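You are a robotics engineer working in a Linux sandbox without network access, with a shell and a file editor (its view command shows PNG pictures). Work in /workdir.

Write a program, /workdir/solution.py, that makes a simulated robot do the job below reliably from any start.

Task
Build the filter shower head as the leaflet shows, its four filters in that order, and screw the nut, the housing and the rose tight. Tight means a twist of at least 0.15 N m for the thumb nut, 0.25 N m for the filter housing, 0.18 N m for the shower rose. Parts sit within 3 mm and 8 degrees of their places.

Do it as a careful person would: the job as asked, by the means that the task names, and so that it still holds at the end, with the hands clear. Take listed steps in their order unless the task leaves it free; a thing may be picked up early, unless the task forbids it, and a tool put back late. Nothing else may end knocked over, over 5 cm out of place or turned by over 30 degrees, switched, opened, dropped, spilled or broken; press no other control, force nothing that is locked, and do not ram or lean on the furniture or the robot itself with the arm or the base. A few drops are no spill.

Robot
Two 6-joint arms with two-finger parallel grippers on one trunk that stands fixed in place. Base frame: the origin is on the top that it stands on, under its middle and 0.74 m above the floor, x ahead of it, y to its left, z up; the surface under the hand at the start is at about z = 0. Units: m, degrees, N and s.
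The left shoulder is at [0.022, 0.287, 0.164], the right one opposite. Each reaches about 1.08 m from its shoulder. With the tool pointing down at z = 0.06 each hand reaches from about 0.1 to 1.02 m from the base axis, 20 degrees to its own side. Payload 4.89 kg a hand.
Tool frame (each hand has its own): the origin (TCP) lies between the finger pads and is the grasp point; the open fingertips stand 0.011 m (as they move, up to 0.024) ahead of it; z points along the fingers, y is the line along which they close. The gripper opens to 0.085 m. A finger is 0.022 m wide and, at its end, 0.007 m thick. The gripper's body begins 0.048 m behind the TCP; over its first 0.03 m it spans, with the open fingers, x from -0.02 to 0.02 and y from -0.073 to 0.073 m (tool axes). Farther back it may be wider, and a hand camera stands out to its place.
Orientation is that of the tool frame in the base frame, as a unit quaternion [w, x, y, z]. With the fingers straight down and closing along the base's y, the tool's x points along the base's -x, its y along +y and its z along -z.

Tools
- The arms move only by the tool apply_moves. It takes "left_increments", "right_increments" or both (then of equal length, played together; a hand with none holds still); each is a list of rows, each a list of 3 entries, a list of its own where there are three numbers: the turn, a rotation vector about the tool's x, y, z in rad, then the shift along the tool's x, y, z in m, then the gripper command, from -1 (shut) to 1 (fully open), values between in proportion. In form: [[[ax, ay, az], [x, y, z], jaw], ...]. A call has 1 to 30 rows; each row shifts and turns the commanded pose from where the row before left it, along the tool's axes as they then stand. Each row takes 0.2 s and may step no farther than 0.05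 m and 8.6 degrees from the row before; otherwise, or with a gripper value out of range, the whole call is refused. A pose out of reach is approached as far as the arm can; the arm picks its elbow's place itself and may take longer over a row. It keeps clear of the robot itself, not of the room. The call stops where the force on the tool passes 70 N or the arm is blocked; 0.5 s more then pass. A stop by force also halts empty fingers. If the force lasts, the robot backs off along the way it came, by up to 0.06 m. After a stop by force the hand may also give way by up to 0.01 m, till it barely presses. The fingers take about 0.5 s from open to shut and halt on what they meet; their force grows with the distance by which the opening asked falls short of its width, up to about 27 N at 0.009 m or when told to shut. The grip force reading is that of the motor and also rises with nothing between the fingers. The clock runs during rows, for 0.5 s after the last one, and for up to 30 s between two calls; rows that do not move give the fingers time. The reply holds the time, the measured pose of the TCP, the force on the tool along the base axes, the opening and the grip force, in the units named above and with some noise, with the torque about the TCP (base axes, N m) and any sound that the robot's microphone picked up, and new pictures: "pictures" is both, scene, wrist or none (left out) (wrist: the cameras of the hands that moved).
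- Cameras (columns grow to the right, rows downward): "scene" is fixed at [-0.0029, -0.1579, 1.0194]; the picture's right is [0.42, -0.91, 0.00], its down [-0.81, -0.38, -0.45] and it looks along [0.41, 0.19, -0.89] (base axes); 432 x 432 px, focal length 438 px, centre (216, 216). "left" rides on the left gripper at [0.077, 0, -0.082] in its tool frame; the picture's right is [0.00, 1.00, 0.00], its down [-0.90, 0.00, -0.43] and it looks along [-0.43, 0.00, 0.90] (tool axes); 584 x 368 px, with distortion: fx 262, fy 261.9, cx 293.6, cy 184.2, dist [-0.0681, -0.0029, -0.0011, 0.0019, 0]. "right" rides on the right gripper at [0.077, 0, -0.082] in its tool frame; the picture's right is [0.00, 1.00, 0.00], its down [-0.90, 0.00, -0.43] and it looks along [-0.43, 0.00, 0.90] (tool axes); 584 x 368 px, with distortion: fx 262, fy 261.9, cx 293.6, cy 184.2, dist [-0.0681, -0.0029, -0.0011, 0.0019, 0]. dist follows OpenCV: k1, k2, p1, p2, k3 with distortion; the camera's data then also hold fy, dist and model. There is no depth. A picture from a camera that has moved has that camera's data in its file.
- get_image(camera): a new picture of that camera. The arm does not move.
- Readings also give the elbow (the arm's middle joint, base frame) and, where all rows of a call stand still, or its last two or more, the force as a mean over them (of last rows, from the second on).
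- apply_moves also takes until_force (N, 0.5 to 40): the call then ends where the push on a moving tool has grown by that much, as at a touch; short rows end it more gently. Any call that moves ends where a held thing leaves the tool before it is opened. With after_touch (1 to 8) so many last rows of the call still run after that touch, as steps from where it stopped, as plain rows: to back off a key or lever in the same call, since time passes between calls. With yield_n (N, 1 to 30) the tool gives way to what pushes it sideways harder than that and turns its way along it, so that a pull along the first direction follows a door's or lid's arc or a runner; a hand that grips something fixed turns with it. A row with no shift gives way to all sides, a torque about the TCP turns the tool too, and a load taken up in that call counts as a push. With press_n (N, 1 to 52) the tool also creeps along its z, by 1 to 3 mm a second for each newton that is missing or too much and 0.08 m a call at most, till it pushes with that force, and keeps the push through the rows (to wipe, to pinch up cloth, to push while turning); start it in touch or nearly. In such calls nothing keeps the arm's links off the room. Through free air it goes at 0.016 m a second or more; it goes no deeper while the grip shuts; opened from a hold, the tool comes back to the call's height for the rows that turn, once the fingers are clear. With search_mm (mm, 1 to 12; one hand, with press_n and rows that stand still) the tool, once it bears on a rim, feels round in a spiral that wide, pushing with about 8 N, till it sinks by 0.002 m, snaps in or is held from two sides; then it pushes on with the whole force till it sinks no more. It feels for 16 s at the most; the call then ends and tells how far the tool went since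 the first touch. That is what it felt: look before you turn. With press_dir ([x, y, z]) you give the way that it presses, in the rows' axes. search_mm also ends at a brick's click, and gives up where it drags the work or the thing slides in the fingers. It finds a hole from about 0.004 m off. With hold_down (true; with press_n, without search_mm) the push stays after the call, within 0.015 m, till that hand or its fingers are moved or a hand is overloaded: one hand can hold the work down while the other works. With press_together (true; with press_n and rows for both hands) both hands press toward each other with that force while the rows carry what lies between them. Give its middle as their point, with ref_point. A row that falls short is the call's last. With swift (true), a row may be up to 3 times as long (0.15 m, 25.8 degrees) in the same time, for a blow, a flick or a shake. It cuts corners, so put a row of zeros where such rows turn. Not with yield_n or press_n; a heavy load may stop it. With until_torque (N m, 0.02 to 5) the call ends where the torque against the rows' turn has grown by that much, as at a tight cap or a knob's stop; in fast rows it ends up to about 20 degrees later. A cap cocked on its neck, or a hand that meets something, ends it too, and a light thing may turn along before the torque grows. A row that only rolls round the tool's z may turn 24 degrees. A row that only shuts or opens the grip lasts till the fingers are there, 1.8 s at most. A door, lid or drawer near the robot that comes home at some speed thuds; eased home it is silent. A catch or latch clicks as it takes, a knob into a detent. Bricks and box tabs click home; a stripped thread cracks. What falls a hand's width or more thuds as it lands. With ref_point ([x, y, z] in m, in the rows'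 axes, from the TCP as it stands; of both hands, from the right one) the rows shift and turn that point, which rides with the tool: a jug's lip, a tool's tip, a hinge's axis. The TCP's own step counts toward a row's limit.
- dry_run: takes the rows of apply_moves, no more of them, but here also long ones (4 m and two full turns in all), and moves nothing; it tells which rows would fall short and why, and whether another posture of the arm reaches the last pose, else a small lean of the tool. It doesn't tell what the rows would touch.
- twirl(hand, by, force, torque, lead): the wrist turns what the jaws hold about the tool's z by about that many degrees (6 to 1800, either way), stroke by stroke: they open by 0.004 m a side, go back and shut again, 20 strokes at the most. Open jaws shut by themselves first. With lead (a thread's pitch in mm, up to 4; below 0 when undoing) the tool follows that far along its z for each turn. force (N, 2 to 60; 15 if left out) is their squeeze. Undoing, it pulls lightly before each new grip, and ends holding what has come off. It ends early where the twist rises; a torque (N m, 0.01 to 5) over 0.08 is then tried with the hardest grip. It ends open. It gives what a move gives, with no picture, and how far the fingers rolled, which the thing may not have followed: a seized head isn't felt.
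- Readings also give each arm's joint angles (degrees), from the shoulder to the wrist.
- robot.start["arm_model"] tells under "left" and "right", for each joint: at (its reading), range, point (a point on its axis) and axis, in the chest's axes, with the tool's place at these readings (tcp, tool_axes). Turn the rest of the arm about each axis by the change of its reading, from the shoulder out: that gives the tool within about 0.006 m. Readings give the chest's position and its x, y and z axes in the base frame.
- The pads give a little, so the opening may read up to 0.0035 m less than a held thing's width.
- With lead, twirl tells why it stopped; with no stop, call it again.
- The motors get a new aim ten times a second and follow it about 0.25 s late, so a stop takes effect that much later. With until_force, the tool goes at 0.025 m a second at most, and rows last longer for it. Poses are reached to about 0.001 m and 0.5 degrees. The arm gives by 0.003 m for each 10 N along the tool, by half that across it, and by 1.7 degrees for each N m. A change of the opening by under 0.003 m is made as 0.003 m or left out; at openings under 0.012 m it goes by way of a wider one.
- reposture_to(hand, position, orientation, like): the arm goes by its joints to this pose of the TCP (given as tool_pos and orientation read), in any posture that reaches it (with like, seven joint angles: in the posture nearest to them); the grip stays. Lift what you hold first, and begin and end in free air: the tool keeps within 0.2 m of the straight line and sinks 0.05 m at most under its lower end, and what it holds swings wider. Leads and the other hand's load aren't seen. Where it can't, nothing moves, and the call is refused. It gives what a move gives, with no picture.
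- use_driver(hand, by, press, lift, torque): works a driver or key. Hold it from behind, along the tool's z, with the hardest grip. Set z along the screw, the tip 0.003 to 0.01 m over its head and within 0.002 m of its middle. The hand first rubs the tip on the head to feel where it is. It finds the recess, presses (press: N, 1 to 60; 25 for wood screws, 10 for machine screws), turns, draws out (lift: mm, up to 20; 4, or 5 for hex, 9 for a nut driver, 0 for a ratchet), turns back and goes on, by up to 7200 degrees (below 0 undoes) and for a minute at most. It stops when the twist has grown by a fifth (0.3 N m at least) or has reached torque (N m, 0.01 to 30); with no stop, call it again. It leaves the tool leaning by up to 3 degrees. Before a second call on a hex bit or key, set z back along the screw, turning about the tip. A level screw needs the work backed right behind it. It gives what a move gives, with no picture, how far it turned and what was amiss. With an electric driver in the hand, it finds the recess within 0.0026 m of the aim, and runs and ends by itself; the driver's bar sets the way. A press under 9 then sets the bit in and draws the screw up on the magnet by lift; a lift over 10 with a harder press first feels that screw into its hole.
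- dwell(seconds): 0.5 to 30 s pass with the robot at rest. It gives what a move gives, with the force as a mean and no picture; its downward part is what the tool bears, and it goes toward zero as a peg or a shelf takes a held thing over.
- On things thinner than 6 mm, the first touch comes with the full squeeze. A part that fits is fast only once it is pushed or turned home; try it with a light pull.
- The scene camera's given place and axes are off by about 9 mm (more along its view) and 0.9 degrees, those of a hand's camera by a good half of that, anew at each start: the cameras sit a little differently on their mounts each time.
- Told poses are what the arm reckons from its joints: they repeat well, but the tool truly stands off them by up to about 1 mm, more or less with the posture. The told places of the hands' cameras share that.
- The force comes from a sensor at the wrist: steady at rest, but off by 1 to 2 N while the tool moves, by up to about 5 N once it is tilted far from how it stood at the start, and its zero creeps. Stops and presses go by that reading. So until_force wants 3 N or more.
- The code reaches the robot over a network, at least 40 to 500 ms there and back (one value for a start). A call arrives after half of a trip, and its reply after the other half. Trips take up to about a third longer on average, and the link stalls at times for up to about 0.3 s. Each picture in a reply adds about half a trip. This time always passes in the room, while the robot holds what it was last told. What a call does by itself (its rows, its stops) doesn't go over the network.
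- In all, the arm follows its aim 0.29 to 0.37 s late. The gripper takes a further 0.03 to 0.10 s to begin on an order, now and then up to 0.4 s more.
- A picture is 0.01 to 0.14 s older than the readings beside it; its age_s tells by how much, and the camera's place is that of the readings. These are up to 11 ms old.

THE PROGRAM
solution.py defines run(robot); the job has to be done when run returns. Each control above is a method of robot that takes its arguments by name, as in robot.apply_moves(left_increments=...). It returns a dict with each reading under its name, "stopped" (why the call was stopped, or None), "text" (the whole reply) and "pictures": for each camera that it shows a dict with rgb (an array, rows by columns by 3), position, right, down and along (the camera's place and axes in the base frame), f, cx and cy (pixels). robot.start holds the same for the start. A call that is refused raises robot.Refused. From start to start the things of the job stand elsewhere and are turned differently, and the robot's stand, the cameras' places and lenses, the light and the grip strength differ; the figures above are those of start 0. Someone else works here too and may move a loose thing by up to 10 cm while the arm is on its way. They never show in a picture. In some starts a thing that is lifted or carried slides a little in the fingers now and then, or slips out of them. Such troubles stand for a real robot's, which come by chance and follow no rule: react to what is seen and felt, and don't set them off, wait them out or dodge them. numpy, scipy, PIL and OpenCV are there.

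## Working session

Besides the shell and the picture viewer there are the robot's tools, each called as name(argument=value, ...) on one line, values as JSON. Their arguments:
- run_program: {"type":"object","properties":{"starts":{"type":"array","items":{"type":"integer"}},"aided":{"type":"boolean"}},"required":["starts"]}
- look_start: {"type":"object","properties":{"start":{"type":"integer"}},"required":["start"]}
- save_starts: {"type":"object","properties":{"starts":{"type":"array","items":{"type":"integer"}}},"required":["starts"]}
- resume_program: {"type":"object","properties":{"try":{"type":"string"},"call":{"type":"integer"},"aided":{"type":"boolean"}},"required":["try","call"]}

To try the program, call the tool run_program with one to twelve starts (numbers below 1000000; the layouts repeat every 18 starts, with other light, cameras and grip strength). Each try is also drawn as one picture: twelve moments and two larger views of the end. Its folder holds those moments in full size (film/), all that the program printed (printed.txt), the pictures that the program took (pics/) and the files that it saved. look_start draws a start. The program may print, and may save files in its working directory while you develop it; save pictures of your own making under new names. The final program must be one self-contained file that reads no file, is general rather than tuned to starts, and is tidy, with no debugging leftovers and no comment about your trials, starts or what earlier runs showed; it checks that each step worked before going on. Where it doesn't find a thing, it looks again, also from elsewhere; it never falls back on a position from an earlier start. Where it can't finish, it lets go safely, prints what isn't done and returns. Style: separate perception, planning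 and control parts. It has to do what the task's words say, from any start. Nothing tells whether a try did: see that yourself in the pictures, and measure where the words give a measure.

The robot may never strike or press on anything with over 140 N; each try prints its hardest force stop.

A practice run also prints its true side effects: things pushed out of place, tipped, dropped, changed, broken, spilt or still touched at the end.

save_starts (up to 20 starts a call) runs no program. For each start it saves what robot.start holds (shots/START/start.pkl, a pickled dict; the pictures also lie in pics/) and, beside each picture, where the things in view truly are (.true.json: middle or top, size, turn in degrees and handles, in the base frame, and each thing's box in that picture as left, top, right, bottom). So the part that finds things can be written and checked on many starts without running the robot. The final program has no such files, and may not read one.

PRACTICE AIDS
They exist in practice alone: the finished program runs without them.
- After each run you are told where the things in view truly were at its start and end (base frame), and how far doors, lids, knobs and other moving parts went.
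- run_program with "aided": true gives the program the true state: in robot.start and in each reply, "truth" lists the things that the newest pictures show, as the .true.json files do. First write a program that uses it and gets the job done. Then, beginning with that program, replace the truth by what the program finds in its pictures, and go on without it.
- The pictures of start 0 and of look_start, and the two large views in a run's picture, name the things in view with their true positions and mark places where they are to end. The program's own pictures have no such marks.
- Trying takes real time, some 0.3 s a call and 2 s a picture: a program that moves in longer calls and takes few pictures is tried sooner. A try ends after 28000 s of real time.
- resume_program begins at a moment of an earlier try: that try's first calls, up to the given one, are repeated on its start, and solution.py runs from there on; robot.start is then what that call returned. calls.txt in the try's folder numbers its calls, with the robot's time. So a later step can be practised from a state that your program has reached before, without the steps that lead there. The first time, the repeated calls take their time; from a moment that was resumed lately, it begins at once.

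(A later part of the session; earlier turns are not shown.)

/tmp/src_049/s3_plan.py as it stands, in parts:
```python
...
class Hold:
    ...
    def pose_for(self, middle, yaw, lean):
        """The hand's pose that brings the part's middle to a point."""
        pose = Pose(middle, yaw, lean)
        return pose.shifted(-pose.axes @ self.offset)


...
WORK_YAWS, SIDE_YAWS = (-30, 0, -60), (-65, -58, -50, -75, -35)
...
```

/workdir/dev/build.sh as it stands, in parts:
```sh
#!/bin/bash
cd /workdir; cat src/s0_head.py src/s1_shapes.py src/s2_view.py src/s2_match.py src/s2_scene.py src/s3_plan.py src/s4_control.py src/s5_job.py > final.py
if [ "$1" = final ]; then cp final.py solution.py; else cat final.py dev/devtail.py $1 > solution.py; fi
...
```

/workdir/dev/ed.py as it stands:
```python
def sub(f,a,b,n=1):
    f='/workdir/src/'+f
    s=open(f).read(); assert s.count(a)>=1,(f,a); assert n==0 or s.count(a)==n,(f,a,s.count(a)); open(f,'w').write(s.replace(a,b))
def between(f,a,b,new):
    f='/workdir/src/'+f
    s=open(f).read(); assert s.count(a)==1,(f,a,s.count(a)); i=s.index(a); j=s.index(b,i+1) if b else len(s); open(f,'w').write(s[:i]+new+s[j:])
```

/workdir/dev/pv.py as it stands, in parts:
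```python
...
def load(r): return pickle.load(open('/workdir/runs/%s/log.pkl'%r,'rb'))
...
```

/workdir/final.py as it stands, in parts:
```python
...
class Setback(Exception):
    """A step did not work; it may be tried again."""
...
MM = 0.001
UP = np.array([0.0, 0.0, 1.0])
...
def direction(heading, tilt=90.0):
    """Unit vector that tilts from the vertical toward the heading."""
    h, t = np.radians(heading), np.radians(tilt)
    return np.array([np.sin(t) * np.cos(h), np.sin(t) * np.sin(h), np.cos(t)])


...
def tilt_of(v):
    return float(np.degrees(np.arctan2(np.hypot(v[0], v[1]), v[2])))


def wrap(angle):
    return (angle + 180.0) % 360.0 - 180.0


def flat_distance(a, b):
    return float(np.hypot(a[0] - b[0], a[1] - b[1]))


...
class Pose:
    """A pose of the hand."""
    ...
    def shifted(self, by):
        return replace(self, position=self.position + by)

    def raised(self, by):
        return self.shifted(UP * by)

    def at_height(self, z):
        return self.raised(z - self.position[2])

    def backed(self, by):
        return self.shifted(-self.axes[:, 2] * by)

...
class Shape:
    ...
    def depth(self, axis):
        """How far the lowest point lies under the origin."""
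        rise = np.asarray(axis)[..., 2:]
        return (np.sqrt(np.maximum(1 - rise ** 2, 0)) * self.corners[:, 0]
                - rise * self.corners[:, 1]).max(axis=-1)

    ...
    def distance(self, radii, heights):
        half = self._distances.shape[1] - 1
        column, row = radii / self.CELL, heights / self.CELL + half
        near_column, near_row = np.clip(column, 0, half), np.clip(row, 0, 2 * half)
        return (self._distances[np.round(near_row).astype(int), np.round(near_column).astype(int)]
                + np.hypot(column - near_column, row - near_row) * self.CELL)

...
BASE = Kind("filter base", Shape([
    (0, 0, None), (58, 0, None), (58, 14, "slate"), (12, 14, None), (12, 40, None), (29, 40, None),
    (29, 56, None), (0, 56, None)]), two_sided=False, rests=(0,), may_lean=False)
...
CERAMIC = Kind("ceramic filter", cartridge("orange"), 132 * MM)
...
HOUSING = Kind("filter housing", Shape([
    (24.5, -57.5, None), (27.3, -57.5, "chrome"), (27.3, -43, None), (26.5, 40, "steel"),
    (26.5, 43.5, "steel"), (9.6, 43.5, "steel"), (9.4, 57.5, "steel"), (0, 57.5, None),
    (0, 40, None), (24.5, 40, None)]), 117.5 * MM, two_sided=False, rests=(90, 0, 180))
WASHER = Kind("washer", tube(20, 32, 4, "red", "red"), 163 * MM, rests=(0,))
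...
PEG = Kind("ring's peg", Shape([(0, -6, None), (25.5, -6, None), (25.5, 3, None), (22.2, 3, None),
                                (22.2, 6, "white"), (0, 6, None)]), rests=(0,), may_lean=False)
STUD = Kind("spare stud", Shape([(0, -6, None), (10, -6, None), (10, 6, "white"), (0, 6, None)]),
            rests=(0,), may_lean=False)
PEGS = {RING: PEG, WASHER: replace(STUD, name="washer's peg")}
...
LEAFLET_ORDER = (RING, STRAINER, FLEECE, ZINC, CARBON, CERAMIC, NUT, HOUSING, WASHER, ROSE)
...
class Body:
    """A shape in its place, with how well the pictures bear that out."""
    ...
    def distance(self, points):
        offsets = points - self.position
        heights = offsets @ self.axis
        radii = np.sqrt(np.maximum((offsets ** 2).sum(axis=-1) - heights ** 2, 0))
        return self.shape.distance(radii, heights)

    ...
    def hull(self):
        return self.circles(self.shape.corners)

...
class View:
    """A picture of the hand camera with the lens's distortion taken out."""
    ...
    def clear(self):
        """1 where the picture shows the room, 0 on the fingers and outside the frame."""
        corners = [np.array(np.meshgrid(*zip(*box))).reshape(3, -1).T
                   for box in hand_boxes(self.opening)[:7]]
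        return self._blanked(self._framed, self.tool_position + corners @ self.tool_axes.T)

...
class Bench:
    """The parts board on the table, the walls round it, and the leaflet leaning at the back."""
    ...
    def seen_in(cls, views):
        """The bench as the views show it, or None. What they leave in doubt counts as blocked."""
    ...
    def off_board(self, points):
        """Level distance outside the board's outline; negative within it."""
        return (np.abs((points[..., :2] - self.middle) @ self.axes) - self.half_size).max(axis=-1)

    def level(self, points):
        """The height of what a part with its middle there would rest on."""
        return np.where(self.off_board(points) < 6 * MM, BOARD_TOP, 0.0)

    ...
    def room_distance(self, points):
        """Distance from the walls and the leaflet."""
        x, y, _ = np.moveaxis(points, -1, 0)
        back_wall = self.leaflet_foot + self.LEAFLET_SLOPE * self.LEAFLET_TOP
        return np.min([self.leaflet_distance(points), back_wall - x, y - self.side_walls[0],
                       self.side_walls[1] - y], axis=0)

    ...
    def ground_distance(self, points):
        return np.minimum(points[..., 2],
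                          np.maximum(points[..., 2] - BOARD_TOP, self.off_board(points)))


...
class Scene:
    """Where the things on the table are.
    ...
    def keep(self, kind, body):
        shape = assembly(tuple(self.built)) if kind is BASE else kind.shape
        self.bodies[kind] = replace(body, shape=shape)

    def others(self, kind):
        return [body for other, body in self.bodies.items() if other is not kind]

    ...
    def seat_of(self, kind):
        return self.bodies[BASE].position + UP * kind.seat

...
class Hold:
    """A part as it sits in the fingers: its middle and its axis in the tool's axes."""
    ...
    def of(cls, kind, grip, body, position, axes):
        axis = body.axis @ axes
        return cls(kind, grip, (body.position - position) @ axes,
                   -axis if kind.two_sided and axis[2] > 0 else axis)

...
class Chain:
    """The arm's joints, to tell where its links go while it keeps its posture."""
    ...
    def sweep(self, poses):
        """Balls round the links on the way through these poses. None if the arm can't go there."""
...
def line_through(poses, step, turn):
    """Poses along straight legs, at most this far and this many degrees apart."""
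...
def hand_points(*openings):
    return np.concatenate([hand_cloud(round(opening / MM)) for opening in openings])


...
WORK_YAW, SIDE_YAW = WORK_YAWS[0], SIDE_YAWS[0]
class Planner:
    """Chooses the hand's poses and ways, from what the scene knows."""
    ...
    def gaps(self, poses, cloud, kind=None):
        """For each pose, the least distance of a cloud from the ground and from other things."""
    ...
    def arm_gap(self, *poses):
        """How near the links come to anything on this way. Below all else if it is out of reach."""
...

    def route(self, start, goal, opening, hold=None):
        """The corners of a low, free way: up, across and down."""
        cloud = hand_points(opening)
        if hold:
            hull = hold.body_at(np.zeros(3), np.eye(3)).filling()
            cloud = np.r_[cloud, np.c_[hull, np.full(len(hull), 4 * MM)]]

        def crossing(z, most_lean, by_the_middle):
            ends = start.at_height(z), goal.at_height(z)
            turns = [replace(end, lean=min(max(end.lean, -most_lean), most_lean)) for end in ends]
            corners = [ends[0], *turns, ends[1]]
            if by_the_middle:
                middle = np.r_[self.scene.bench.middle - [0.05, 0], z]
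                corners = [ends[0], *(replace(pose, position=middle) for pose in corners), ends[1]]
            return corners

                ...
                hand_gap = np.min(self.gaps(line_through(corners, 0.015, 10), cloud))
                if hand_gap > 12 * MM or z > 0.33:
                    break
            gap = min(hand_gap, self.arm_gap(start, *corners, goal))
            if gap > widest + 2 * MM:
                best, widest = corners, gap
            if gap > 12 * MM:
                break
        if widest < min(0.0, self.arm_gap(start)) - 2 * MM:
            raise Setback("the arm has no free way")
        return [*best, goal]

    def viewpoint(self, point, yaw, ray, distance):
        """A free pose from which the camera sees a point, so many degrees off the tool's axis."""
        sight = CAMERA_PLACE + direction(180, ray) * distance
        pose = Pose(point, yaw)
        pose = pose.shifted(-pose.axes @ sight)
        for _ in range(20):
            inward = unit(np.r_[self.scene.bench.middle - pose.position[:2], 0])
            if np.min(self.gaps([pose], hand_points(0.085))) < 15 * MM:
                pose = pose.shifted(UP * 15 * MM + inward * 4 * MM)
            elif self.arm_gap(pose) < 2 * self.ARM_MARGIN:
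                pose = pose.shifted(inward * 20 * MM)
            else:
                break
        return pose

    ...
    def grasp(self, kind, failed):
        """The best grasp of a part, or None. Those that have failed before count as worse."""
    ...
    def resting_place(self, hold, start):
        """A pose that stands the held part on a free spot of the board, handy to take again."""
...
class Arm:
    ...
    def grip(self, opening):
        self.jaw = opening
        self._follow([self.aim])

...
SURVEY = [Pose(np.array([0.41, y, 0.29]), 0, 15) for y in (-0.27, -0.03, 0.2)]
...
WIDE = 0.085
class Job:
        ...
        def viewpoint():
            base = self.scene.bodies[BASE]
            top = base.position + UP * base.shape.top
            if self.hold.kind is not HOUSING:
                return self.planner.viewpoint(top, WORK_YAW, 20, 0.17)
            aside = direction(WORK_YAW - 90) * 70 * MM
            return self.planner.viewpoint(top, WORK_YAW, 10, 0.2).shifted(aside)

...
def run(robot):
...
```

```bash
cd /workdir && grep -n "class Bench" -A125 src/s2_scene.py src/s2_view.py src/s2_match.py | cut -d- -f3- | cut -c1-110 | head -150
```

```text
src/s2_scene.py:25:class Bench:
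    """The parts board on the table, the walls round it, and the leaflet leaning at the back."""
    middle: np.ndarray
    axes: np.ndarray
    half_size: np.ndarray
    leaflet_foot: float
    leaflet_span: tuple
    side_walls: tuple

    LEAFLET_TOP = 0.27
    LEAFLET_SLOPE = 0.68

    @classmethod
    def seen_in(cls, views):
        """The bench as the views show it, or None. What they leave in doubt counts as blocked."""
        grid = table_grid(2 * MM, BOARD_TOP)
        board = largest_patch(views, "board", grid)
        if len(board) * (2 * MM) ** 2 < 0.05:
            return None
        middle, size, angle = cv2.minAreaRect((board[:, :2] / MM).astype(np.float32))
        grid = table_grid(2 * MM, 0.0)
        far_edge = board[:, 0].max()
        paper = largest_patch(views, "paper", grid, np.abs(grid[..., 0] - far_edge - 0.08) < 0.07)
        foot, span = far_edge + 0.03, (-1.0, 1.0)
        if len(paper) * (2 * MM) ** 2 > 0.003:
            foot = np.percentile([paper[paper[:, 1] == y, 0].min() for y in set(paper[:, 1])], 25)
            along = paper[np.abs(paper[:, 0] - foot - 15 * MM) < 8 * MM, 1]
            span = (along.min(), along.max())
        grid = table_grid(4 * MM, 0.0, WHOLE_WIDTH)
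        walls = []
        for sign in (-1, 1):
            end = (board[:, 1] * sign).max()
            wood = largest_patch(views, "wood", grid, grid[..., 1] * sign > end)[:, 1] * sign
            walls.append(sign * max(np.percentile(np.r_[wood, end], 99), end + 0.12))
        return cls(np.array(middle) * MM, rotation(UP * np.radians(angle))[:2, :2],
                   np.array(size) * MM / 2 + MM, foot, span, tuple(walls))

    def off_board(self, points):
        """Level distance outside the board's outline; negative within it."""
        return (np.abs((points[..., :2] - self.middle) @ self.axes) - self.half_size).max(axis=-1)

    def level(self, points):
        """The height of what a part with its middle there would rest on."""
        return np.where(self.off_board(points) < 6 * MM, BOARD_TOP, 0.0)

    def leaflet_distance(self, points):
        x, y, z = np.moveaxis(points, -1, 0)
        before = (self.leaflet_foot + self.LEAFLET_SLOPE * z - x) / np.hypot(1, self.LEAFLET_SLOPE)
        right, left = self.leaflet_span
        return np.max([before, z - self.LEAFLET_TOP, right - y, y - left], axis=0)

    def room_distance(self, points):
        """Distance from the walls and the leaflet."""
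        x, y, _ = np.moveaxis(points, -1, 0)
        back_wall = self.leaflet_foot + self.LEAFLET_SLOPE * self.LEAFLET_TOP
        return np.min([self.leaflet_distance(points), back_wall - x, y - self.side_walls[0],
                       self.side_walls[1] - y], axis=0)

    def leaflet_pieces(self, height):
        """The leaflet from this height up, and its side borders."""
        right, left = self.leaflet_span
        return [np.array([[self.leaflet_foot + self.LEAFLET_SLOPE * z, y, z]
                          for y in span for z in (lowest, self.LEAFLET_TOP)])
                for span, lowest in (((right, left), height), ((right - 0.02, right + 0.03), 0.0),
                                     ((left - 0.03, left + 0.02), 0.0))]

    def ground_distance(self, points):
        return np.minimum(points[..., 2],
                          np.maximum(points[..., 2] - BOARD_TOP, self.off_board(points)))


def axes_at(shape, tilt):
    """The ways in which a shape may lie at this tilt, about 10 mm apart at its ends."""
    count = int(2 * np.pi * shape.size * np.sin(np.radians(tilt)) / (10 * MM)) + 1
    return np.array([direction(360 * i / count, tilt) for i in range(count)])


def guess_places(views, kind, bench):
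    """Yields, for each tilt at which a part may lie, a few places where the views may show it."""
    shape = kind.shape
    grid = table_grid(4 * MM, BOARD_TOP + min(shape.radius, -shape.bottom)).reshape(-1, 3)
    grid = grid[bench.room_distance(grid * [1, 1, 0]) > 5 * MM]
    feet = []
    for view in views:
        hints = sum(view.likeness(surface) for surface in shape.surfaces)
        hints = ((cv2.blur(hints, (5, 5)) > 0.45) * view.clear).astype(np.uint8)
        gaps = sample(cv2.distanceTransform(1 - hints, cv2.DIST_L2, 3), view.project(grid))
        gaps *= (grid - view.position) @ view.axes[:, 2] / view.focal
        seeds = grid[(gaps < 0.8 * min(shape.size, 65 * MM)) & view.shows(grid)]
        feet.append(seeds * [1, 1, 0] + UP * bench.level(seeds)[:, None])

    def best_first(views, poses):
        scores = [matches(views, shape, *np.hsplit(poses[i:i + 5000], 2), 1.4, alike=False)
                  for i in range(0, len(poses), 5000)]
        return poses[np.argsort(-np.concatenate([[], *scores]))]

    def differ(a, b):
        cosine = abs(a.axis @ b.axis) if kind.two_sided else a.axis @ b.axis
        return np.linalg.norm(a.position - b.position) > 0.5 * shape.size or cosine < 0.7

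    for tilt in kind.rests + ((30, 60) if kind.may_lean and kind is not HOUSING else ()):
        ways, shortlist, chosen = axes_at(shape, tilt), [], []
        for view, seeds in zip(views, feet):
            positions = (seeds + UP * shape.depth(ways)[:, None, None]).reshape(-1, 3)
            poses = np.c_[positions, np.repeat(ways, len(seeds), axis=0)]
            shortlist.append(best_first([view], poses)[:200])
        for pose in best_first(views, np.concatenate(shortlist)):
            guess = Body(shape, pose[:3], pose[3:])
            if all(differ(guess, other) for other in chosen):
                chosen.append(guess)
            if len(chosen) == (4 if tilt in kind.rests else 2):
                break
        yield chosen


def sight_marks(views, bodies, reach):
    """Where the views show points on the axes of upright bodies: view, body, height and pixel."""
    sightings = []
    for view, (index, body) in product(views, enumerate(bodies)):
        if view.shows(body.hull()).mean() > 0.95:
            tall = body.shape is assembly(())
            seen = fit([view], body, LEVEL * reach, LEVEL * reach * 6 if tall else ())
            heights = [body.shape.top, 20 * MM] if tall else [body.shape.top]
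            sightings += [(view, index, height, view.project(seen.position + seen.axis * height))
                          for height in heights if seen.match > 0.3]
    return sightings
```

```bash
cd /workdir && ls shots | head -30 | tr '\n' ' '; cat > dev/t50.py <<'EOF'
import sys,pickle,numpy as np
exec(open('/workdir/final.py').read())
def scene_of(run,n):
    L=pickle.load(open('/workdir/runs/%s/log.pkl'%run,'rb')); sc=Scene()
    K={k.name:k for k in LEAFLET_ORDER+(BASE,STUD,PEG,PEGS[WASHER])}
    mk=lambda e: View(e['P'],e['p'],e['R'],e['w'],sc.camera)
    mk(L[0]); sc.camera.mount=L[-1]['mount']; sc.bench=Bench.seen_in([mk(e) for e in L[:3]])
    e=[e for e in L if e['n']<=n][-1]; sc.built=[K[x] for x in e['built']]
    for name,(p,a,m) in e['bodies'].items(): sc.keep(K[name],Body(K[name].shape,p,a,m))
    return sc,L
import glob
START=pickle.load(open(sorted(glob.glob('/workdir/shots/*/start.pkl'))[0],'rb'))
if __name__=='__main__':
    sc,L=scene_of('050_start1007',174); pl=Planner(sc,Chain(START,'right')); print(sc.bench)
    print([(e['n'],np.round(e['truth']['shower head leaflet']['centre'],4).tolist()) for e in L if 'shower head leaflet' in e['truth']][-26:])
    a=Pose(np.array([.5201,.2392,.0471]),-2,20); b=a.at_height(.2417); c=Pose(np.array([.3429,-.0705,.2417]),-30,0)
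    for s in line_through([a,b,c],0.03,90):
        try: pl.route(s,SURVEY[0],0.085); r='ok'
        except Setback: r='NOWAY'
        print(np.round(s.position*1000),round(s.yaw),round(s.lean),r,'gap0 %.1f'%(pl.arm_gap(s)*1000),'up %.1f'%(pl.arm_gap(s,s.at_height(.29))*1000),'straight %.1f'%(pl.arm_gap(s,s.at_height(.29),SURVEY[0])*1000),np.round(np.array(pl.gaps([s],hand_points(.085))).ravel()*1000))
EOF
python3 dev/t50.py; python3 - <<'EOF'
import re
print(open('/workdir/runs/049_start1007/calls.txt').read().split('\n')[158:178])
EOF
```

```text
0 1 10 11 12 13 14 15 16 17 2 3 4 5 6 7 8 9 Bench(middle=array([ 0.377, -0.059]), axes=array([[ 6.123234e-17, -1.000000e+00],
       [ 1.000000e+00,  6.123234e-17]]), half_size=array([0.336, 0.128]), leaflet_foot=np.float64(0.5540000000000004), leaflet_span=(np.float64(-0.24799999999999967), np.float64(0.1740000000000007)), side_walls=(np.float64(-0.6439999999999999), np.float64(0.5280000000000011)))
[(246, [0.645, -0.038, 0.133]), (353, [0.645, -0.038, 0.133]), (355, [0.645, -0.038, 0.133]), (358, [0.645, -0.038, 0.133]), (369, [0.645, -0.038, 0.133]), (373, [0.648, -0.038, 0.133]), (375, [0.648, -0.038, 0.133]), (377, [0.648, -0.038, 0.133]), (380, [0.648, -0.038, 0.133]), (382, [0.648, -0.038, 0.133]), (385, [0.648, -0.038, 0.133]), (396, [0.648, -0.038, 0.133]), (398, [0.648, -0.038, 0.133]), (411, [0.648, -0.038, 0.133]), (457, [0.648, -0.038, 0.133]), (460, [0.648, -0.038, 0.133]), (463, [0.648, -0.038, 0.133]), (476, [0.648, -0.038, 0.133]), (478, [0.648, -0.038, 0.133]), (486, [0.648, -0.038, 0.133]), (488, [0.648, -0.038, 0.133]), (491, [0.648, -0.038, 0.133]), (502, [0.648, -0.038, 0.133]), (504, [0.648, -0.038, 0.133]), (515, [0.648, -0.038, 0.133]), (555, [0.648, -0.038, 0.133])]
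[520. 239.  47.] -2 20 NOWAY gap0 44.3 up -1000.0 straight -1000.0 [21. 29.]
[520. 239.  75.] -2 20 NOWAY gap0 53.6 up -1000.0 straight -1000.0 [49. 44.]
[520. 239. 103.] -2 20 NOWAY gap0 53.6 up -1000.0 straight -1000.0 [77. 59.]
[520. 239. 130.] -2 20 NOWAY gap0 53.6 up -1000.0 straight -1000.0 [105.  74.]
[520. 239. 158.] -2 20 NOWAY gap0 53.6 up -1000.0 straight -1000.0 [132.  74.]
[520. 239. 186.] -2 20 NOWAY gap0 53.7 up -1000.0 straight -1000.0 [160.  74.]
[520. 239. 214.] -2 20 NOWAY gap0 53.8 up -1000.0 straight -1000.0 [188.  74.]
[520. 239. 242.] -2 20 NOWAY gap0 53.7 up -1000.0 straight -1000.0 [216.  74.]
[505. 213. 242.] -4 18 ok gap0 77.4 up 77.4 straight 77.4 [216.  94.]
[491. 188. 242.] -7 17 ok gap0 101.3 up 101.3 straight 101.3 [216. 114.]
[476. 162. 242.] -9 15 ok gap0 125.2 up 125.2 straight 125.2 [216. 134.]
[461. 136. 242.] -11 13 ok gap0 149.2 up 149.2 straight 149.2 [217. 155.]
[446. 110. 242.] -14 12 ok gap0 173.2 up 173.2 straight 153.9 [217. 176.]
[432.  84. 242.] -16 10 ok gap0 197.2 up 197.2 straight 153.4 [217. 197.]
[417.  59. 242.] -18 8 ok gap0 221.2 up 221.2 straight 152.1 [217. 218.]
[402.  33. 242.] -21 7 ok gap0 207.3 up 202.2 straight 150.4 [218. 233.]
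[387.   7. 242.] -23 5 ok gap0 187.7 up 182.2 straight 148.1 [218. 243.]
[372. -19. 242.] -25 3 ok gap0 168.7 up 163.0 straight 143.3 [218. 254.]
[358. -45. 242.] -28 2 ok gap0 150.2 up 144.6 straight 136.7 [219. 265.]
[343. -70. 242.] -30 0 ok gap0 132.6 up 127.0 straight 125.5 [219. 276.]
['159 362.6 s apply_moves', '160 364.2 s apply_moves', '161 365.5 s apply_moves', '162 368.8 s apply_moves', '163 369.9 s apply_moves', '164 371.1 s apply_moves', '165 372.4 s apply_moves', '166 373.7 s apply_moves', '167 377.2 s apply_moves', '168 379.3 s apply_moves', '169 381.2 s apply_moves', '170 382.4 s apply_moves', '171 384.6 s apply_moves', '172 386.3 s apply_moves', '173 387.5 s apply_moves', '174 388.8 s apply_moves', '175 390.0 s apply_moves', '176 391.2 s apply_moves', '177 392.4 s apply_moves', '178 393.6 s apply_moves']
```

```bash
cd /workdir && cp final.py /tmp/final_049.py && python3 - <<'EOF'
exec(open('/workdir/dev/ed.py').read())
sub('s3_plan.py','''    def route(self, start, goal, opening, hold=None):
        """The corners of a low, free way: up, across and down."""
        cloud = hand_points(opening)
''','''    def ceiling(self, pose):
        """The height up to which the arm can raise the hand from a pose, with some to spare."""
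        heights = np.arange(0.4, pose.position[2], -20 * MM)
        return next((z for z in heights if self.chain.sweep([pose.at_height(z + 20 * MM)])
                     is not None), pose.position[2])

    def route(self, start, goal, opening, hold=None):
        """The corners of a low, free way: up, across and down. It slopes toward a far end."""
        cloud, ceilings = hand_points(opening), (self.ceiling(start), self.ceiling(goal))
''')
sub('s3_plan.py','''            ends = start.at_height(z), goal.at_height(z)
''','''            ends = [end.at_height(min(z, top)) for end, top in zip((start, goal), ceilings)]
''')
sub('s3_plan.py','''        if widest < min(0.0, self.arm_gap(start)) - 2 * MM:
''','''        if widest < min(0.0, self.arm_gap(start), self.gaps([start], cloud)[1][0]) - 2 * MM:
''')
EOF
dev/build.sh final && python3 dev/t50.py | tail -20 | cut -c1-80
cat > dev/t51.py <<'EOF'
# stress: parts anywhere on the table, routes between all poses of the work, from every point on the way
import sys,pickle,glob,time,numpy as np
from multiprocessing import Pool
exec(open(sys.argv[1]).read())
def scene_of(run,n):
    L=pickle.load(open('/workdir/runs/%s/log.pkl'%run,'rb')); sc=Scene()
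    K={k.name:k for k in LEAFLET_ORDER+(BASE,STUD,PEG,PEGS[WASHER])}
    mk=lambda e: View(e['P'],e['p'],e['R'],e['w'],sc.camera)
    mk(L[0]); sc.camera.mount=L[-1]['mount']; sc.bench=Bench.seen_in([mk(e) for e in L[:3]])
    return sc,L,K
START=pickle.load(open('/workdir/shots/0/start.pkl','rb'))
RUNS=['050_start1007','047_start334','047_start335','047_start340']
def one(seed):
    cv2.setNumThreads(1)
    rng=np.random.default_rng(seed); run=RUNS[seed%4]; sc,L,K=scene_of(run,0); out=[]
    for rep in range(4):
        i=rng.integers(0,10); kind=LEAFLET_ORDER[i]
        e=[e for e in L[10:] if len(e['built'])==i][0]; sc.bodies.clear(); sc.built=[K[x] for x in e['built']]
        for name,(p,a,m) in e['bodies'].items(): sc.keep(K[name],Body(K[name].shape,p,a,m))
        pl=Planner(sc,Chain(START,'right')); b=sc.bench
        while True:
            p=np.array([rng.uniform(b.middle[0]-.2,b.middle[0]+.22),rng.uniform(b.middle[1]-.45,b.middle[1]+.45),0])
            if rng.random()<.4: p[:2]=b.middle+[rng.uniform(.05,.2),rng.uniform(.22,.42)]
            ax=direction(rng.uniform(0,360),rng.choice(kind.rests)); p[2]=b.level(p)+kind.shape.depth(ax)
            body=Body(kind.shape,p,ax,.5); h=body.hull()
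            if b.room_distance(h).min()>0 and min(o.distance(h).min() for o in sc.others(kind))>0: break
        sc.bodies[kind]=body; tag='%s %s %s t%d'%(run[4:],kind.name,np.round(p*1000),tilt_of(ax)); bad=[]
        def go(name,a,c,op,hold=None,mid=True):
            try: r=pl.route(a,c,op,hold)
            except Setback: bad.append(name); return
            if mid:
                for s in line_through([a,*r],0.09,60)[::2]:
                    try: pl.route(s,SURVEY[0],WIDE)
                    except Setback: bad.append(name+'>survey'); break
        insp=pl.viewpoint(sc.seat_of(kind),SIDE_YAW,40,.2); ov=pl.viewpoint(p,-45,15,.24)
        go('overview',insp,ov,WIDE); go('overviewS',SURVEY[2],ov,WIDE,mid=False)
        g=pl.grasp(kind,[])
        if not g: bad.append('NOGRASP')
        else:
            before=g.pose.backed(pl.STANDOFF); go('before',ov,before,max(g.opening,.06))
            hold=Hold.of(kind,g.grip,sc.bodies.pop(kind),g.pose.position,g.pose.axes); up=g.pose.raised(.015)
            if hold.fit_to_put_on:
                top=sc.bodies[BASE].position+UP*sc.bodies[BASE].shape.top
                vp=pl.viewpoint(top,WORK_YAW,20,.17) if kind is not HOUSING else pl.viewpoint(top,WORK_YAW,10,.2).shifted(direction(WORK_YAW-90)*.07)
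                go('carry',up,vp,g.grip.width,hold)
            try: go('rest',up,pl.resting_place(hold,up).raised(.015),g.grip.width,hold)
            except Setback: bad.append('NOREST')
        out.append((tag,bad))
    return out
if __name__=='__main__':
    t=time.time()
    with Pool(int(sys.argv[3])) as P: R=sum(P.map(one,range(int(sys.argv[2])),1),[])
    for tag,bad in R:
        if bad: print(tag,bad)
    print(len(R),'cases',sum(bool(set(b)-{'NOGRASP'}) for _,b in R),'with dead ends',sum('NOGRASP' in b for _,b in R),'no grasp','%.0fs'%(time.time()-t))
EOF
nproc; export OMP_NUM_THREADS=1 OPENBLAS_NUM_THREADS=1; timeout 500 python3 dev/t51.py /tmp/final_049.py 24 $(nproc)
```

```text
[520. 239.  47.] -2 20 ok gap0 44.3 up -1000.0 straight -1000.0 [21. 29.]
[520. 239.  75.] -2 20 ok gap0 53.6 up -1000.0 straight -1000.0 [49. 44.]
[520. 239. 103.] -2 20 ok gap0 53.6 up -1000.0 straight -1000.0 [77. 59.]
[520. 239. 130.] -2 20 ok gap0 53.6 up -1000.0 straight -1000.0 [105.  74.]
[520. 239. 158.] -2 20 ok gap0 53.6 up -1000.0 straight -1000.0 [132.  74.]
[520. 239. 186.] -2 20 ok gap0 53.7 up -1000.0 straight -1000.0 [160.  74.]
[520. 239. 214.] -2 20 ok gap0 53.8 up -1000.0 straight -1000.0 [188.  74.]
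[520. 239. 242.] -2 20 ok gap0 53.7 up -1000.0 straight -1000.0 [216.  74.]
[505. 213. 242.] -4 18 ok gap0 77.4 up 77.4 straight 77.4 [216.  94.]
[491. 188. 242.] -7 17 ok gap0 101.3 up 101.3 straight 101.3 [216. 114.]
[476. 162. 242.] -9 15 ok gap0 125.2 up 125.2 straight 125.2 [216. 134.]
[461. 136. 242.] -11 13 ok gap0 149.2 up 149.2 straight 149.2 [217. 155.]
[446. 110. 242.] -14 12 ok gap0 173.2 up 173.2 straight 153.9 [217. 176.]
[432.  84. 242.] -16 10 ok gap0 197.2 up 197.2 straight 153.4 [217. 197.]
[417.  59. 242.] -18 8 ok gap0 221.2 up 221.2 straight 152.1 [217. 218.]
[402.  33. 242.] -21 7 ok gap0 207.3 up 202.2 straight 150.4 [218. 233.]
[387.   7. 242.] -23 5 ok gap0 187.7 up 182.2 straight 148.1 [218. 243.]
[372. -19. 242.] -25 3 ok gap0 168.7 up 163.0 straight 143.3 [218. 254.]
[358. -45. 242.] -28 2 ok gap0 150.2 up 144.6 straight 136.7 [219. 265.]
[343. -70. 242.] -30 0 ok gap0 132.6 up 127.0 straight 125.5 [219. 276.]
2
start1007 washer [549. 344.   2.] t0 ['overview', 'overviewS', 'NOGRASP']
start334 carbon filter [493. 269.  20.] t90 ['NOREST']
start335 washer [515. 305.   2.] t0 ['overview>survey', 'overviewS', 'before>survey', 'carry', 'rest>survey']
start335 strainer [357.  91.  32.] t90 ['rest>survey']
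start335 shower rose [477. 261.  33.] t180 ['rest>survey']
start340 ceramic filter [558. 277.   8.] t0 ['overview>survey', 'overviewS', 'before>survey', 'carry>survey', 'rest>survey']
start334 strainer [145. 437.   4.] t0 ['overview>survey', 'overviewS', 'before>survey', 'carry>survey', 'rest>survey']
start334 fleece filter [534. 346.   8.] t0 ['overview>survey', 'overviewS', 'before>survey']
start335 carbon filter [573. 286.  20.] t90 ['overview>survey', 'overviewS', 'before>survey', 'NOREST']
start335 filter housing [456. 329.  58.] t0 ['overview>survey', 'overviewS', 'before>survey', 'carry', 'rest>survey']
start340 shower rose [469. 335.  29.] t90 ['overview', 'overviewS', 'before>survey', 'rest>survey']
start340 carbon filter [406. 386.  20.] t90 ['overview>survey', 'overviewS', 'before>survey', 'NOREST']
start1007 strainer [454. 240.  32.] t90 ['before>survey']
start334 shower rose [441. 305.  33.] t180 ['before>survey', 'rest>survey']
start334 thumb nut [474. 423.   6.] t0 ['overview', 'overviewS', 'NOGRASP']
start334 shower rose [492. 406.  29.] t90 ['overview', 'overviewS', 'NOGRASP']
start335 shower rose [553. 220.  29.] t90 ['rest>survey']
start340 strainer [446. 346.   4.] t0 ['overview>survey', 'overviewS', 'before>survey', 'carry>survey', 'rest>survey']
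start340 strainer [507. 257.  20.] t90 ['before>survey', 'rest>survey']
start334 washer [387. 397.   2.] t0 ['overview', 'overviewS', 'before>survey', 'carry', 'rest>survey']
start335 strainer [327. 121.  32.] t90 ['before>survey']
start340 shower rose [510. 189.  29.] t90 ['rest>survey']
start340 carbon filter [366. 368.   8.] t0 ['overview>survey', 'before>survey', 'carry>survey', 'rest>survey']
start340 strainer [ 569. -494.   20.] t90 ['NOREST']
start1007 sealing ring [531. 192.   2.] t0 ['NOGRASP']
start1007 washer [580. 377.   2.] t0 ['overview', 'overviewS', 'NOGRASP']
start1007 washer [511. 242.   2.] t0 ['NOGRASP']
start335 washer [570. 272.   2.] t0 ['overview>survey', 'overviewS', 'before>survey', 'carry', 'rest>survey']
start335 zinc filter [472. 306.  20.] t90 ['before>survey']
start335 washer [ 573. -488.    2.] t0 ['NOGRASP']
start1007 washer [497. 285.   2.] t0 ['NOGRASP']
start334 zinc filter [470. 404.  20.] t90 ['overview>survey', 'overviewS', 'NOGRASP']
start334 shower rose [476. 407.  21.] t0 ['overview', 'overviewS', 'before>survey', 'NOREST']
start334 sealing ring [446. 360.   2.] t0 ['overview>survey', 'overviewS', 'before>survey', 'carry', 'rest>survey']
start340 sealing ring [522. 331.   2.] t0 ['overview>survey', 'overviewS', 'before>survey', 'carry', 'rest>survey']
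96 cases 31 with dead ends 9 no grasp 158s
```

```bash
cd /workdir && export OMP_NUM_THREADS=1 OPENBLAS_NUM_THREADS=1; timeout 560 python3 dev/t51.py /workdir/final.py 24 2
```

```text
start1007 washer [549. 344.   2.] t0 ['NOGRASP']
start334 carbon filter [493. 269.  20.] t90 ['NOREST']
start335 carbon filter [573. 286.  20.] t90 ['NOREST']
start340 carbon filter [406. 386.  20.] t90 ['NOREST']
start334 thumb nut [474. 423.   6.] t0 ['NOGRASP']
start334 shower rose [492. 406.  29.] t90 ['NOGRASP']
start340 strainer [ 569. -494.   20.] t90 ['NOREST']
start1007 sealing ring [531. 192.   2.] t0 ['NOGRASP']
start1007 washer [580. 377.   2.] t0 ['NOGRASP']
start1007 washer [511. 242.   2.] t0 ['NOGRASP']
start335 washer [ 573. -488.    2.] t0 ['NOGRASP']
start1007 washer [497. 285.   2.] t0 ['NOGRASP']
start334 zinc filter [470. 404.  20.] t90 ['NOGRASP']
start334 shower rose [476. 407.  21.] t0 ['NOREST']
96 cases 5 with dead ends 9 no grasp 88s
```

```bash
cd /workdir && python3 - <<'EOF'
exec(open('/workdir/dev/ed.py').read())
between('s3_plan.py','''        cloud = hand_points(hold.grip.approaches[0])
        for spot in spots''','''        raise Setback("there is no free spot''','''        cloud = hand_points(hold.grip.approaches[0])
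        spots = spots[np.argsort(-scores)]
        for yaw, spot in product((yaw, *WORK_YAWS, 60), [*spots[:60], *spots[60:600:6]]):
            pose = hold.pose_for(spot, yaw, lean)
            pose = pose.raised(max(0.0, MM - self.gaps([pose], cloud)[0][0]))
            way = line_through([pose.raised(0.16), pose, pose.backed(self.STANDOFF)], 0.02, 90)
            if (self.gaps(way, cloud)[1].min() > 4 * MM
                    and self.arm_gap(*way[::3]) > self.ARM_MARGIN
                    and self.arm_gap(Pose(pose.position)) > self.ARM_MARGIN):
                return pose
''')
EOF
cat dev/ed.py; grep -n "def resting_place" -A32 src/s3_plan.py
```

```text
def sub(f,a,b,n=1):
    f='/workdir/src/'+f
    s=open(f).read(); assert s.count(a)>=1,(f,a); assert n==0 or s.count(a)==n,(f,a,s.count(a)); open(f,'w').write(s.replace(a,b))
def between(f,a,b,new):
    f='/workdir/src/'+f
    s=open(f).read(); assert s.count(a)==1,(f,a,s.count(a)); i=s.index(a); j=s.index(b,i+1) if b else len(s); open(f,'w').write(s[:i]+new+s[j:])
326:    def resting_place(self, hold, start):
327-        """A pose that stands the held part on a free spot of the board, handy to take again."""
328-        shape, bench = hold.kind.shape, self.scene.bench
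329-        lean = 0.0 if hold.kind is HOUSING and abs(hold.lean) > 45 else hold.lean
330-        lean = float(np.clip(lean, *self.TABLE_LEANS))
331-        axis = Pose(start.position, 0.0, lean).axes @ hold.axis
332-        yaw = start.yaw
333-        if tilt_of(axis) > 20 and not hold.kind.two_sided:
334-            yaw = wrap(-120 - heading_of(axis) - 30) + 30
335-        spots = table_grid(10 * MM, BOARD_TOP + shape.depth(axis) + MM).reshape(-1, 3)
336-        from_base = np.linalg.norm((spots - self.scene.bodies[BASE].position)[:, :2], axis=1)
337-        room = np.min([10 * MM - bench.off_board(spots), bench.leaflet_distance(spots) - 30 * MM,
338-                       from_base - 70 * MM] + [body.distance(spots * [1, 1, 0] + UP * 20 * MM)
339-                                               for body in self.scene.others(hold.kind)], axis=0)
340-        scores = (np.minimum(room - shape.size, 22 * MM)
341-                  - 0.08 * np.linalg.norm((spots - start.position)[:, :2], axis=1))
342-        cloud = hand_points(hold.grip.approaches[0])
343-        spots = spots[np.argsort(-scores)]
344-        for yaw, spot in product((yaw, *WORK_YAWS, 60), [*spots[:60], *spots[60:600:6]]):
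345-            pose = hold.pose_for(spot, yaw, lean)
346-            pose = pose.raised(max(0.0, MM - self.gaps([pose], cloud)[0][0]))
347-            way = line_through([pose.raised(0.16), pose, pose.backed(self.STANDOFF)], 0.02, 90)
348-            if (self.gaps(way, cloud)[1].min() > 4 * MM
349-                    and self.arm_gap(*way[::3]) > self.ARM_MARGIN
350-                    and self.arm_gap(Pose(pose.position)) > self.ARM_MARGIN):
351-                return pose
352-        raise Setback("there is no free spot to put it down")
353-
354-    def way_on(self, hold):
355-        """The poses at which the held part is just over the base's top, and in its seat."""
356-        kind, ways = hold.kind, []
357-        rise = self.scene.bodies[BASE].shape.top - kind.shape.bottom - kind.seat
358-        for yaw in SIDE_YAWS if hold.lean > 45 else WORK_YAWS:
```

```bash
cd /workdir && python3 - <<'EOF'
exec(open('/workdir/dev/ed.py').read())
sub('s3_plan.py','''        cloud = hand_points(hold.grip.approaches[0])
        spots = spots[np.argsort(-scores)]
        for yaw, spot in product((yaw, *WORK_YAWS, 60), [*spots[:60], *spots[60:600:6]]):
''','''        spots = [spots[index] for index in np.argsort(-scores) if room[index] > shape.size]
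        cloud = hand_points(hold.grip.approaches[0])
        for yaw, spot in product((handy_yaw, *WORK_YAWS, 60), spots[:60] + spots[60:600:6]):
''')
sub('s3_plan.py','''        yaw = start.yaw
        if tilt_of(axis) > 20 and not hold.kind.two_sided:
            yaw = wrap(''','''        handy_yaw = start.yaw
        if tilt_of(axis) > 20 and not hold.kind.two_sided:
            handy_yaw = wrap(''')
EOF
dev/build.sh final; export OMP_NUM_THREADS=1 OPENBLAS_NUM_THREADS=1; timeout 570 python3 dev/t51.py /workdir/final.py 90 2
```

```text
start1007 washer [549. 344.   2.] t0 ['NOGRASP']
start334 thumb nut [474. 423.   6.] t0 ['NOGRASP']
start334 shower rose [492. 406.  29.] t90 ['NOGRASP']
start1007 sealing ring [531. 192.   2.] t0 ['NOGRASP']
start1007 washer [580. 377.   2.] t0 ['NOGRASP']
start1007 washer [511. 242.   2.] t0 ['NOGRASP']
start335 washer [ 573. -488.    2.] t0 ['NOGRASP']
start1007 washer [497. 285.   2.] t0 ['NOGRASP']
start334 zinc filter [470. 404.  20.] t90 ['NOGRASP']
start1007 sealing ring [523. 249.   2.] t0 ['NOGRASP']
start334 ceramic filter [ 176. -259.   20.] t90 ['rest>survey']
start335 washer [ 273. -450.    2.] t0 ['NOGRASP']
start340 sealing ring [564. 318.   2.] t0 ['NOGRASP']
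start1007 fleece filter [550. 324.  20.] t90 ['overview']
start334 sealing ring [ 135. -248.    2.] t0 ['NOGRASP']
start1007 washer [530. 355.   2.] t0 ['NOGRASP']
start334 washer [463. 280.   2.] t0 ['NOGRASP']
start335 sealing ring [580. 309.   2.] t0 ['NOGRASP']
start335 strainer [540. 389.   4.] t0 ['NOGRASP']
start340 washer [569.  90.   2.] t0 ['NOGRASP']
start1007 sealing ring [443. 288.   2.] t0 ['NOGRASP']
start340 washer [531. 340.   2.] t0 ['NOGRASP']
start1007 strainer [540.  22.  20.] t90 ['NOGRASP']
start340 zinc filter [542. 203.  20.] t90 ['NOGRASP']
start1007 shower rose [510. 355.  29.] t90 ['NOGRASP']
start1007 sealing ring [555. 358.   2.] t0 ['NOGRASP']
start334 sealing ring [460. 401.   2.] t0 ['NOGRASP']
start335 thumb nut [ 364. -325.   26.] t90 ['NOGRASP']
start335 washer [517. 164.   2.] t0 ['NOGRASP']
start335 washer [ 235. -283.    2.] t0 ['NOGRASP']
start340 sealing ring [523. 342.   2.] t0 ['NOGRASP']
start334 washer [502. 353.   2.] t0 ['NOGRASP']
start335 strainer [394.  98.  32.] t90 ['NOGRASP']
start340 thumb nut [238.  88.   6.] t0 ['NOGRASP']
start340 thumb nut [572. 359.   6.] t0 ['NOGRASP']
start334 sealing ring [ 163. -126.    2.] t0 ['NOGRASP']
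start334 strainer [ 466. -276.    4.] t0 ['NOGRASP']
start340 sealing ring [555. 328.   2.] t0 ['NOGRASP']
start334 washer [ 507. -424.    2.] t0 ['NOGRASP']
start335 ceramic filter [ 510. -220.    8.] t0 ['NOGRASP']
start334 ceramic filter [521. 400.  20.] t90 ['NOGRASP']
start334 washer [456. 388.   2.] t0 ['NOGRASP']
360 cases 2 with dead ends 40 no grasp 350s
```

```bash
cd /workdir && python3 - <<'EOF'
s=open('/workdir/dev/t51.py').read()
s=s.replace("if b.room_distance(h).min()>0 and","if b.ground_distance(h).min()>-.0005 and b.room_distance(h).min()>0 and")
s=s.replace("except Setback: bad.append(name); return","except Setback: bad.append(name+' %s y%.0f l%.0f -> %s y%.0f l%.0f g%.0f'%(np.round(a.position*1000),a.yaw,a.lean,np.round(c.position*1000),c.yaw,c.lean,1000*pl.arm_gap(c))); return")
s=s.replace("bad.append(name+'>survey'); break","bad.append(name+'>survey %s y%.0f l%.0f g%.0f'%(np.round(s.position*1000),s.yaw,s.lean,1000*pl.arm_gap(s))); break")
s=s.replace("if not g: bad.append('NOGRASP')","""if not g: bad.append('NOGRASP'); tag+=' off%.0f leaf%.0f other%.0f reach%.0f'%(1000*b.off_board(p),1000*b.room_distance(h).min(),1000*min(o.distance(h).min() for o in sc.others(kind)),1000*flat_distance(p,[.022,-.287]))""")
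s=s.replace("range(int(sys.argv[2]))","range(int(sys.argv[4]),int(sys.argv[4])+int(sys.argv[2]))")
open('/workdir/dev/t51.py','w').write(s)
EOF
export OMP_NUM_THREADS=1 OPENBLAS_NUM_THREADS=1; timeout 570 python3 dev/t51.py /workdir/final.py 120 2 0
```

```text
start1007 washer [549. 344.   2.] t0 off67 leaf154 other326 reach822 ['NOGRASP']
start334 thumb nut [474. 423.   6.] t0 off98 leaf139 other334 reach842 ['NOGRASP']
start334 shower rose [492. 406.  29.] t90 off81 leaf142 other323 reach837 ['NOGRASP']
start335 washer [ 573. -488.    2.] t0 off89 leaf132 other190 reach587 ['NOGRASP']
start1007 washer [233. 123.   2.] t0 off16 leaf252 other37 reach461 ['NOGRASP']
start334 zinc filter [470. 404.  20.] t90 off79 leaf150 other94 reach823 ['NOGRASP']
start334 ceramic filter [ 176. -259.   20.] t90 ['rest>survey [ 236. -208.   80.] y-30 l-8 g32']
start335 washer [ 273. -450.    2.] t0 off51 leaf178 other130 reach300 ['NOGRASP']
start340 sealing ring [564. 318.   2.] t0 off63 leaf140 other82 reach812 ['NOGRASP']
start1007 fleece filter [550. 324.  20.] t90 ['overview [305. -14. 167.] y-65 l0 -> [560. 314. 170.] y-45 l0 g81']
start334 sealing ring [ 135. -248.    2.] t0 off62 leaf280 other76 reach120 ['NOGRASP']
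start1007 washer [530. 355.   2.] t0 off78 leaf157 other322 reach819 ['NOGRASP']
start334 sealing ring [496. 374.   2.] t0 off49 leaf152 other85 reach813 ['NOGRASP']
start335 sealing ring [580. 309.   2.] t0 off77 leaf113 other91 reach817 ['NOGRASP']
start335 strainer [540. 389.   4.] t0 off112 leaf116 other158 reach851 ['NOGRASP']
start340 washer [569.  90.   2.] t0 off68 leaf4 other218 reach664 ['NOGRASP']
start1007 sealing ring [543. 320.   2.] t0 off43 leaf118 other40 reach801 ['NOGRASP']
start334 sealing ring [ 148. -354.    2.] t0 off49 leaf214 other108 reach143 ['NOGRASP']
start340 washer [531. 340.   2.] t0 off63 leaf168 other314 reach808 ['NOGRASP']
start1007 strainer [540.  22.  20.] t90 off35 leaf3 other50 reach603 ['NOGRASP']
start340 zinc filter [542. 203.  20.] t90 off41 leaf119 other2 reach715 ['NOGRASP']
start1007 shower rose [510. 355.  29.] t90 off78 leaf139 other294 reach806 ['NOGRASP']
start1007 sealing ring [555. 358.   2.] t0 off81 leaf142 other78 reach836 ['NOGRASP']
start334 sealing ring [460. 401.   2.] t0 off76 leaf146 other81 reach816 ['NOGRASP']
start335 thumb nut [ 364. -325.   26.] t90 off-74 leaf146 other8 reach344 ['NOGRASP']
start340 sealing ring [523. 342.   2.] t0 off65 leaf154 other83 reach804 ['NOGRASP']
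start334 washer [502. 353.   2.] t0 off49 leaf143 other302 reach799 ['NOGRASP']
start335 strainer [394.  98.  32.] t90 off-109 leaf121 other14 reach535 ['NOGRASP']
start334 sealing ring [ 163. -126.    2.] t0 off34 leaf257 other75 reach214 ['NOGRASP']
start340 sealing ring [555. 328.   2.] t0 off54 leaf148 other87 reach814 ['NOGRASP']
start334 washer [ 507. -424.    2.] t0 off75 leaf156 other157 reach504 ['NOGRASP']
start334 ceramic filter [521. 400.  20.] t90 off75 leaf143 other345 reach849 ['NOGRASP']
start334 washer [456. 388.   2.] t0 off63 leaf172 other296 reach803 ['NOGRASP']
start340 washer [549. 337.   2.] t0 off60 leaf166 other325 reach817 ['NOGRASP']
start334 sealing ring [479. 378.   2.] t0 off53 leaf156 other76 reach807 ['NOGRASP']
start335 sealing ring [561. 321.   2.] t0 off58 leaf132 other93 reach813 ['NOGRASP']
start335 carbon filter [559. 166.  20.] t90 off56 leaf2 other25 reach703 ['NOGRASP']
start334 zinc filter [ 490. -134.   20.] t90 off37 leaf0 other63 reach492 ['NOGRASP']
start335 ceramic filter [563. 384.  20.] t90 off107 leaf123 other311 reach862 ['NOGRASP']
start340 sealing ring [ 183. -502.    2.] t0 off105 leaf113 other216 reach269 ['NOGRASP']
start340 sealing ring [ 204. -421.    2.] t0 off43 leaf194 other135 reach226 ['NOGRASP']
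start334 washer [495. 348.   2.] t0 off42 leaf138 other294 reach792 ['NOGRASP']
480 cases 2 with dead ends 40 no grasp 476s
```

```bash
cd /workdir && cat > dev/t52.py <<'EOF'
import sys; sys.argv=['x','/workdir/final.py']
src=open('/workdir/dev/t51.py').read().split("if __name__")[0]; exec(src)
sc,L,K=scene_of('047_start334',0)
e=[e for e in L[10:] if len(e['built'])==5][0]; sc.built=[K[x] for x in e['built']]
for name,(p,a,m) in e['bodies'].items(): sc.keep(K[name],Body(K[name].shape,p,a,m))
sc.bodies.pop(CERAMIC); pl=Planner(sc,Chain(START,'right')); print(sc.bench)
s=Pose(np.array([.236,-.208,.08]),-30,-8); print('ceiling',pl.ceiling(s))
for z in np.arange(.08,.42,.03):
    b=pl.chain.sweep([s.at_height(z)]); print('%.2f'%z,b is not None, pl.arm_gap(s.at_height(z)), pl.arm_gap(s,s.at_height(z)))
for g in SURVEY:
    try: print([(np.round(q.position*1000),q.yaw,q.lean) for q in pl.route(s,g,WIDE)])
    except Setback as e: print(e)
print(pl.chain.limits)
for p in ([.573,-.488],[.273,-.45],[.507,-.424]):
    print(p,[round(1000*pl.arm_gap(Pose(np.r_[p,z],y))) for z in (.02,.19) for y in (-90,0,90,180)])
EOF
python3 dev/t52.py
```

```text
Bench(middle=array([ 0.325, -0.012]), axes=array([[ 6.123234e-17, -1.000000e+00],
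       [ 1.000000e+00,  6.123234e-17]]), half_size=array([0.337, 0.128]), leaflet_foot=np.float64(0.5020000000000003), leaflet_span=(np.float64(-0.24599999999999966), np.float64(0.19400000000000073)), side_walls=(np.float64(-0.5959999999999999), np.float64(0.5760000000000012)))
ceiling 0.4
0.08 True 0.03137327738107448 0.03137327738107448
0.11 True 0.017381758009754444 0.01740070288383827
0.14 True 0.007606334459265451 0.007622153786899288
0.17 True 0.0009725459830334793 0.0009940019058699012
0.20 True -0.003304637253744802 -0.0032901008538988585
0.23 True -0.005777797644717586 -0.005762900028796369
0.26 True -0.006830114825242817 -0.0068183070536334545
0.29 True -0.00672529427947105 -0.00671499523366198
0.32 True -0.005643091527503474 -0.006903780526885062
0.35 True -0.003703371973021896 -0.0068183070536334545
0.38 True -0.0009819047707675943 -0.0068647929435933785
0.41 True 0.002479685873308768 -0.0068973772512269105
the arm has no free way
the arm has no free way
the arm has no free way
[[-170.  170.]
 [ -95.  112.]
 [   2.  164.]
 [ -66.  273.]
 [-170.  170.]
 [-175.  175.]]
[0.573, -0.488] [-49, -49, -49, -1000, -49, -49, -49, -1000]
[0.273, -0.45] [-1000, -1000, -1000, -1000, 60, 60, 60, -1000]
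[0.507, -0.424] [3, 3, 3, -1000, 3, 3, 3, -1000]
```

```bash
cd /workdir && python3 - <<'EOF'
exec(open('/workdir/dev/ed.py').read())
between('s3_plan.py','''    def ceiling(self''','''    def route(self''','''    def ceiling(self, pose):
        """The height to which the arm is free to raise the hand from a pose, with some to spare."""
        z, least = pose.position[2], min(0.0, self.arm_gap(pose) - 2 * MM)
        while z < 0.4 and self.arm_gap(pose.at_height(z + 40 * MM)) > least:
            z += 20 * MM
        return z

''')
sub('s3_plan.py','''            elif self.arm_gap(pose) < 2 * self.ARM_MARGIN:''','''            elif self.arm_gap(pose, pose.raised(30 * MM)) < 2 * self.ARM_MARGIN:''')
EOF
dev/build.sh final; awk 'length>100' solution.py; python3 dev/t52.py | sed -n '2p;15,17p' | cut -c1-400; export OMP_NUM_THREADS=1 OPENBLAS_NUM_THREADS=1; timeout 570 python3 dev/t51.py /workdir/final.py 60 2 0 | grep -v NOGRASP
```

```text
       [ 1.000000e+00,  6.123234e-17]]), half_size=array([0.337, 0.128]), leaflet_foot=np.float64(0.5020000000000003), leaflet_span=(np.float64(-0.24599999999999966), np.float64(0.19400000000000073)), side_walls=(np.float64(-0.5959999999999999), np.float64(0.5760000000000012)))
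0.41 True 0.002479685873308768 -0.0068973772512269105
[(array([ 236., -208.,  140.]), -30, -8), (array([ 236., -208.,  140.]), -30, -8), (array([ 410., -270.,  290.]), 0, 15), (array([ 410., -270.,  290.]), 0, 15), (array([ 410., -270.,  290.]), 0, 15)]
[(array([ 236., -208.,  140.]), -30, -8), (array([ 236., -208.,  140.]), -30, -8), (array([410., -30., 290.]), 0, 15), (array([410., -30., 290.]), 0, 15), (array([410., -30., 290.]), 0, 15)]
240 cases 0 with dead ends 23 no grasp 283s
```

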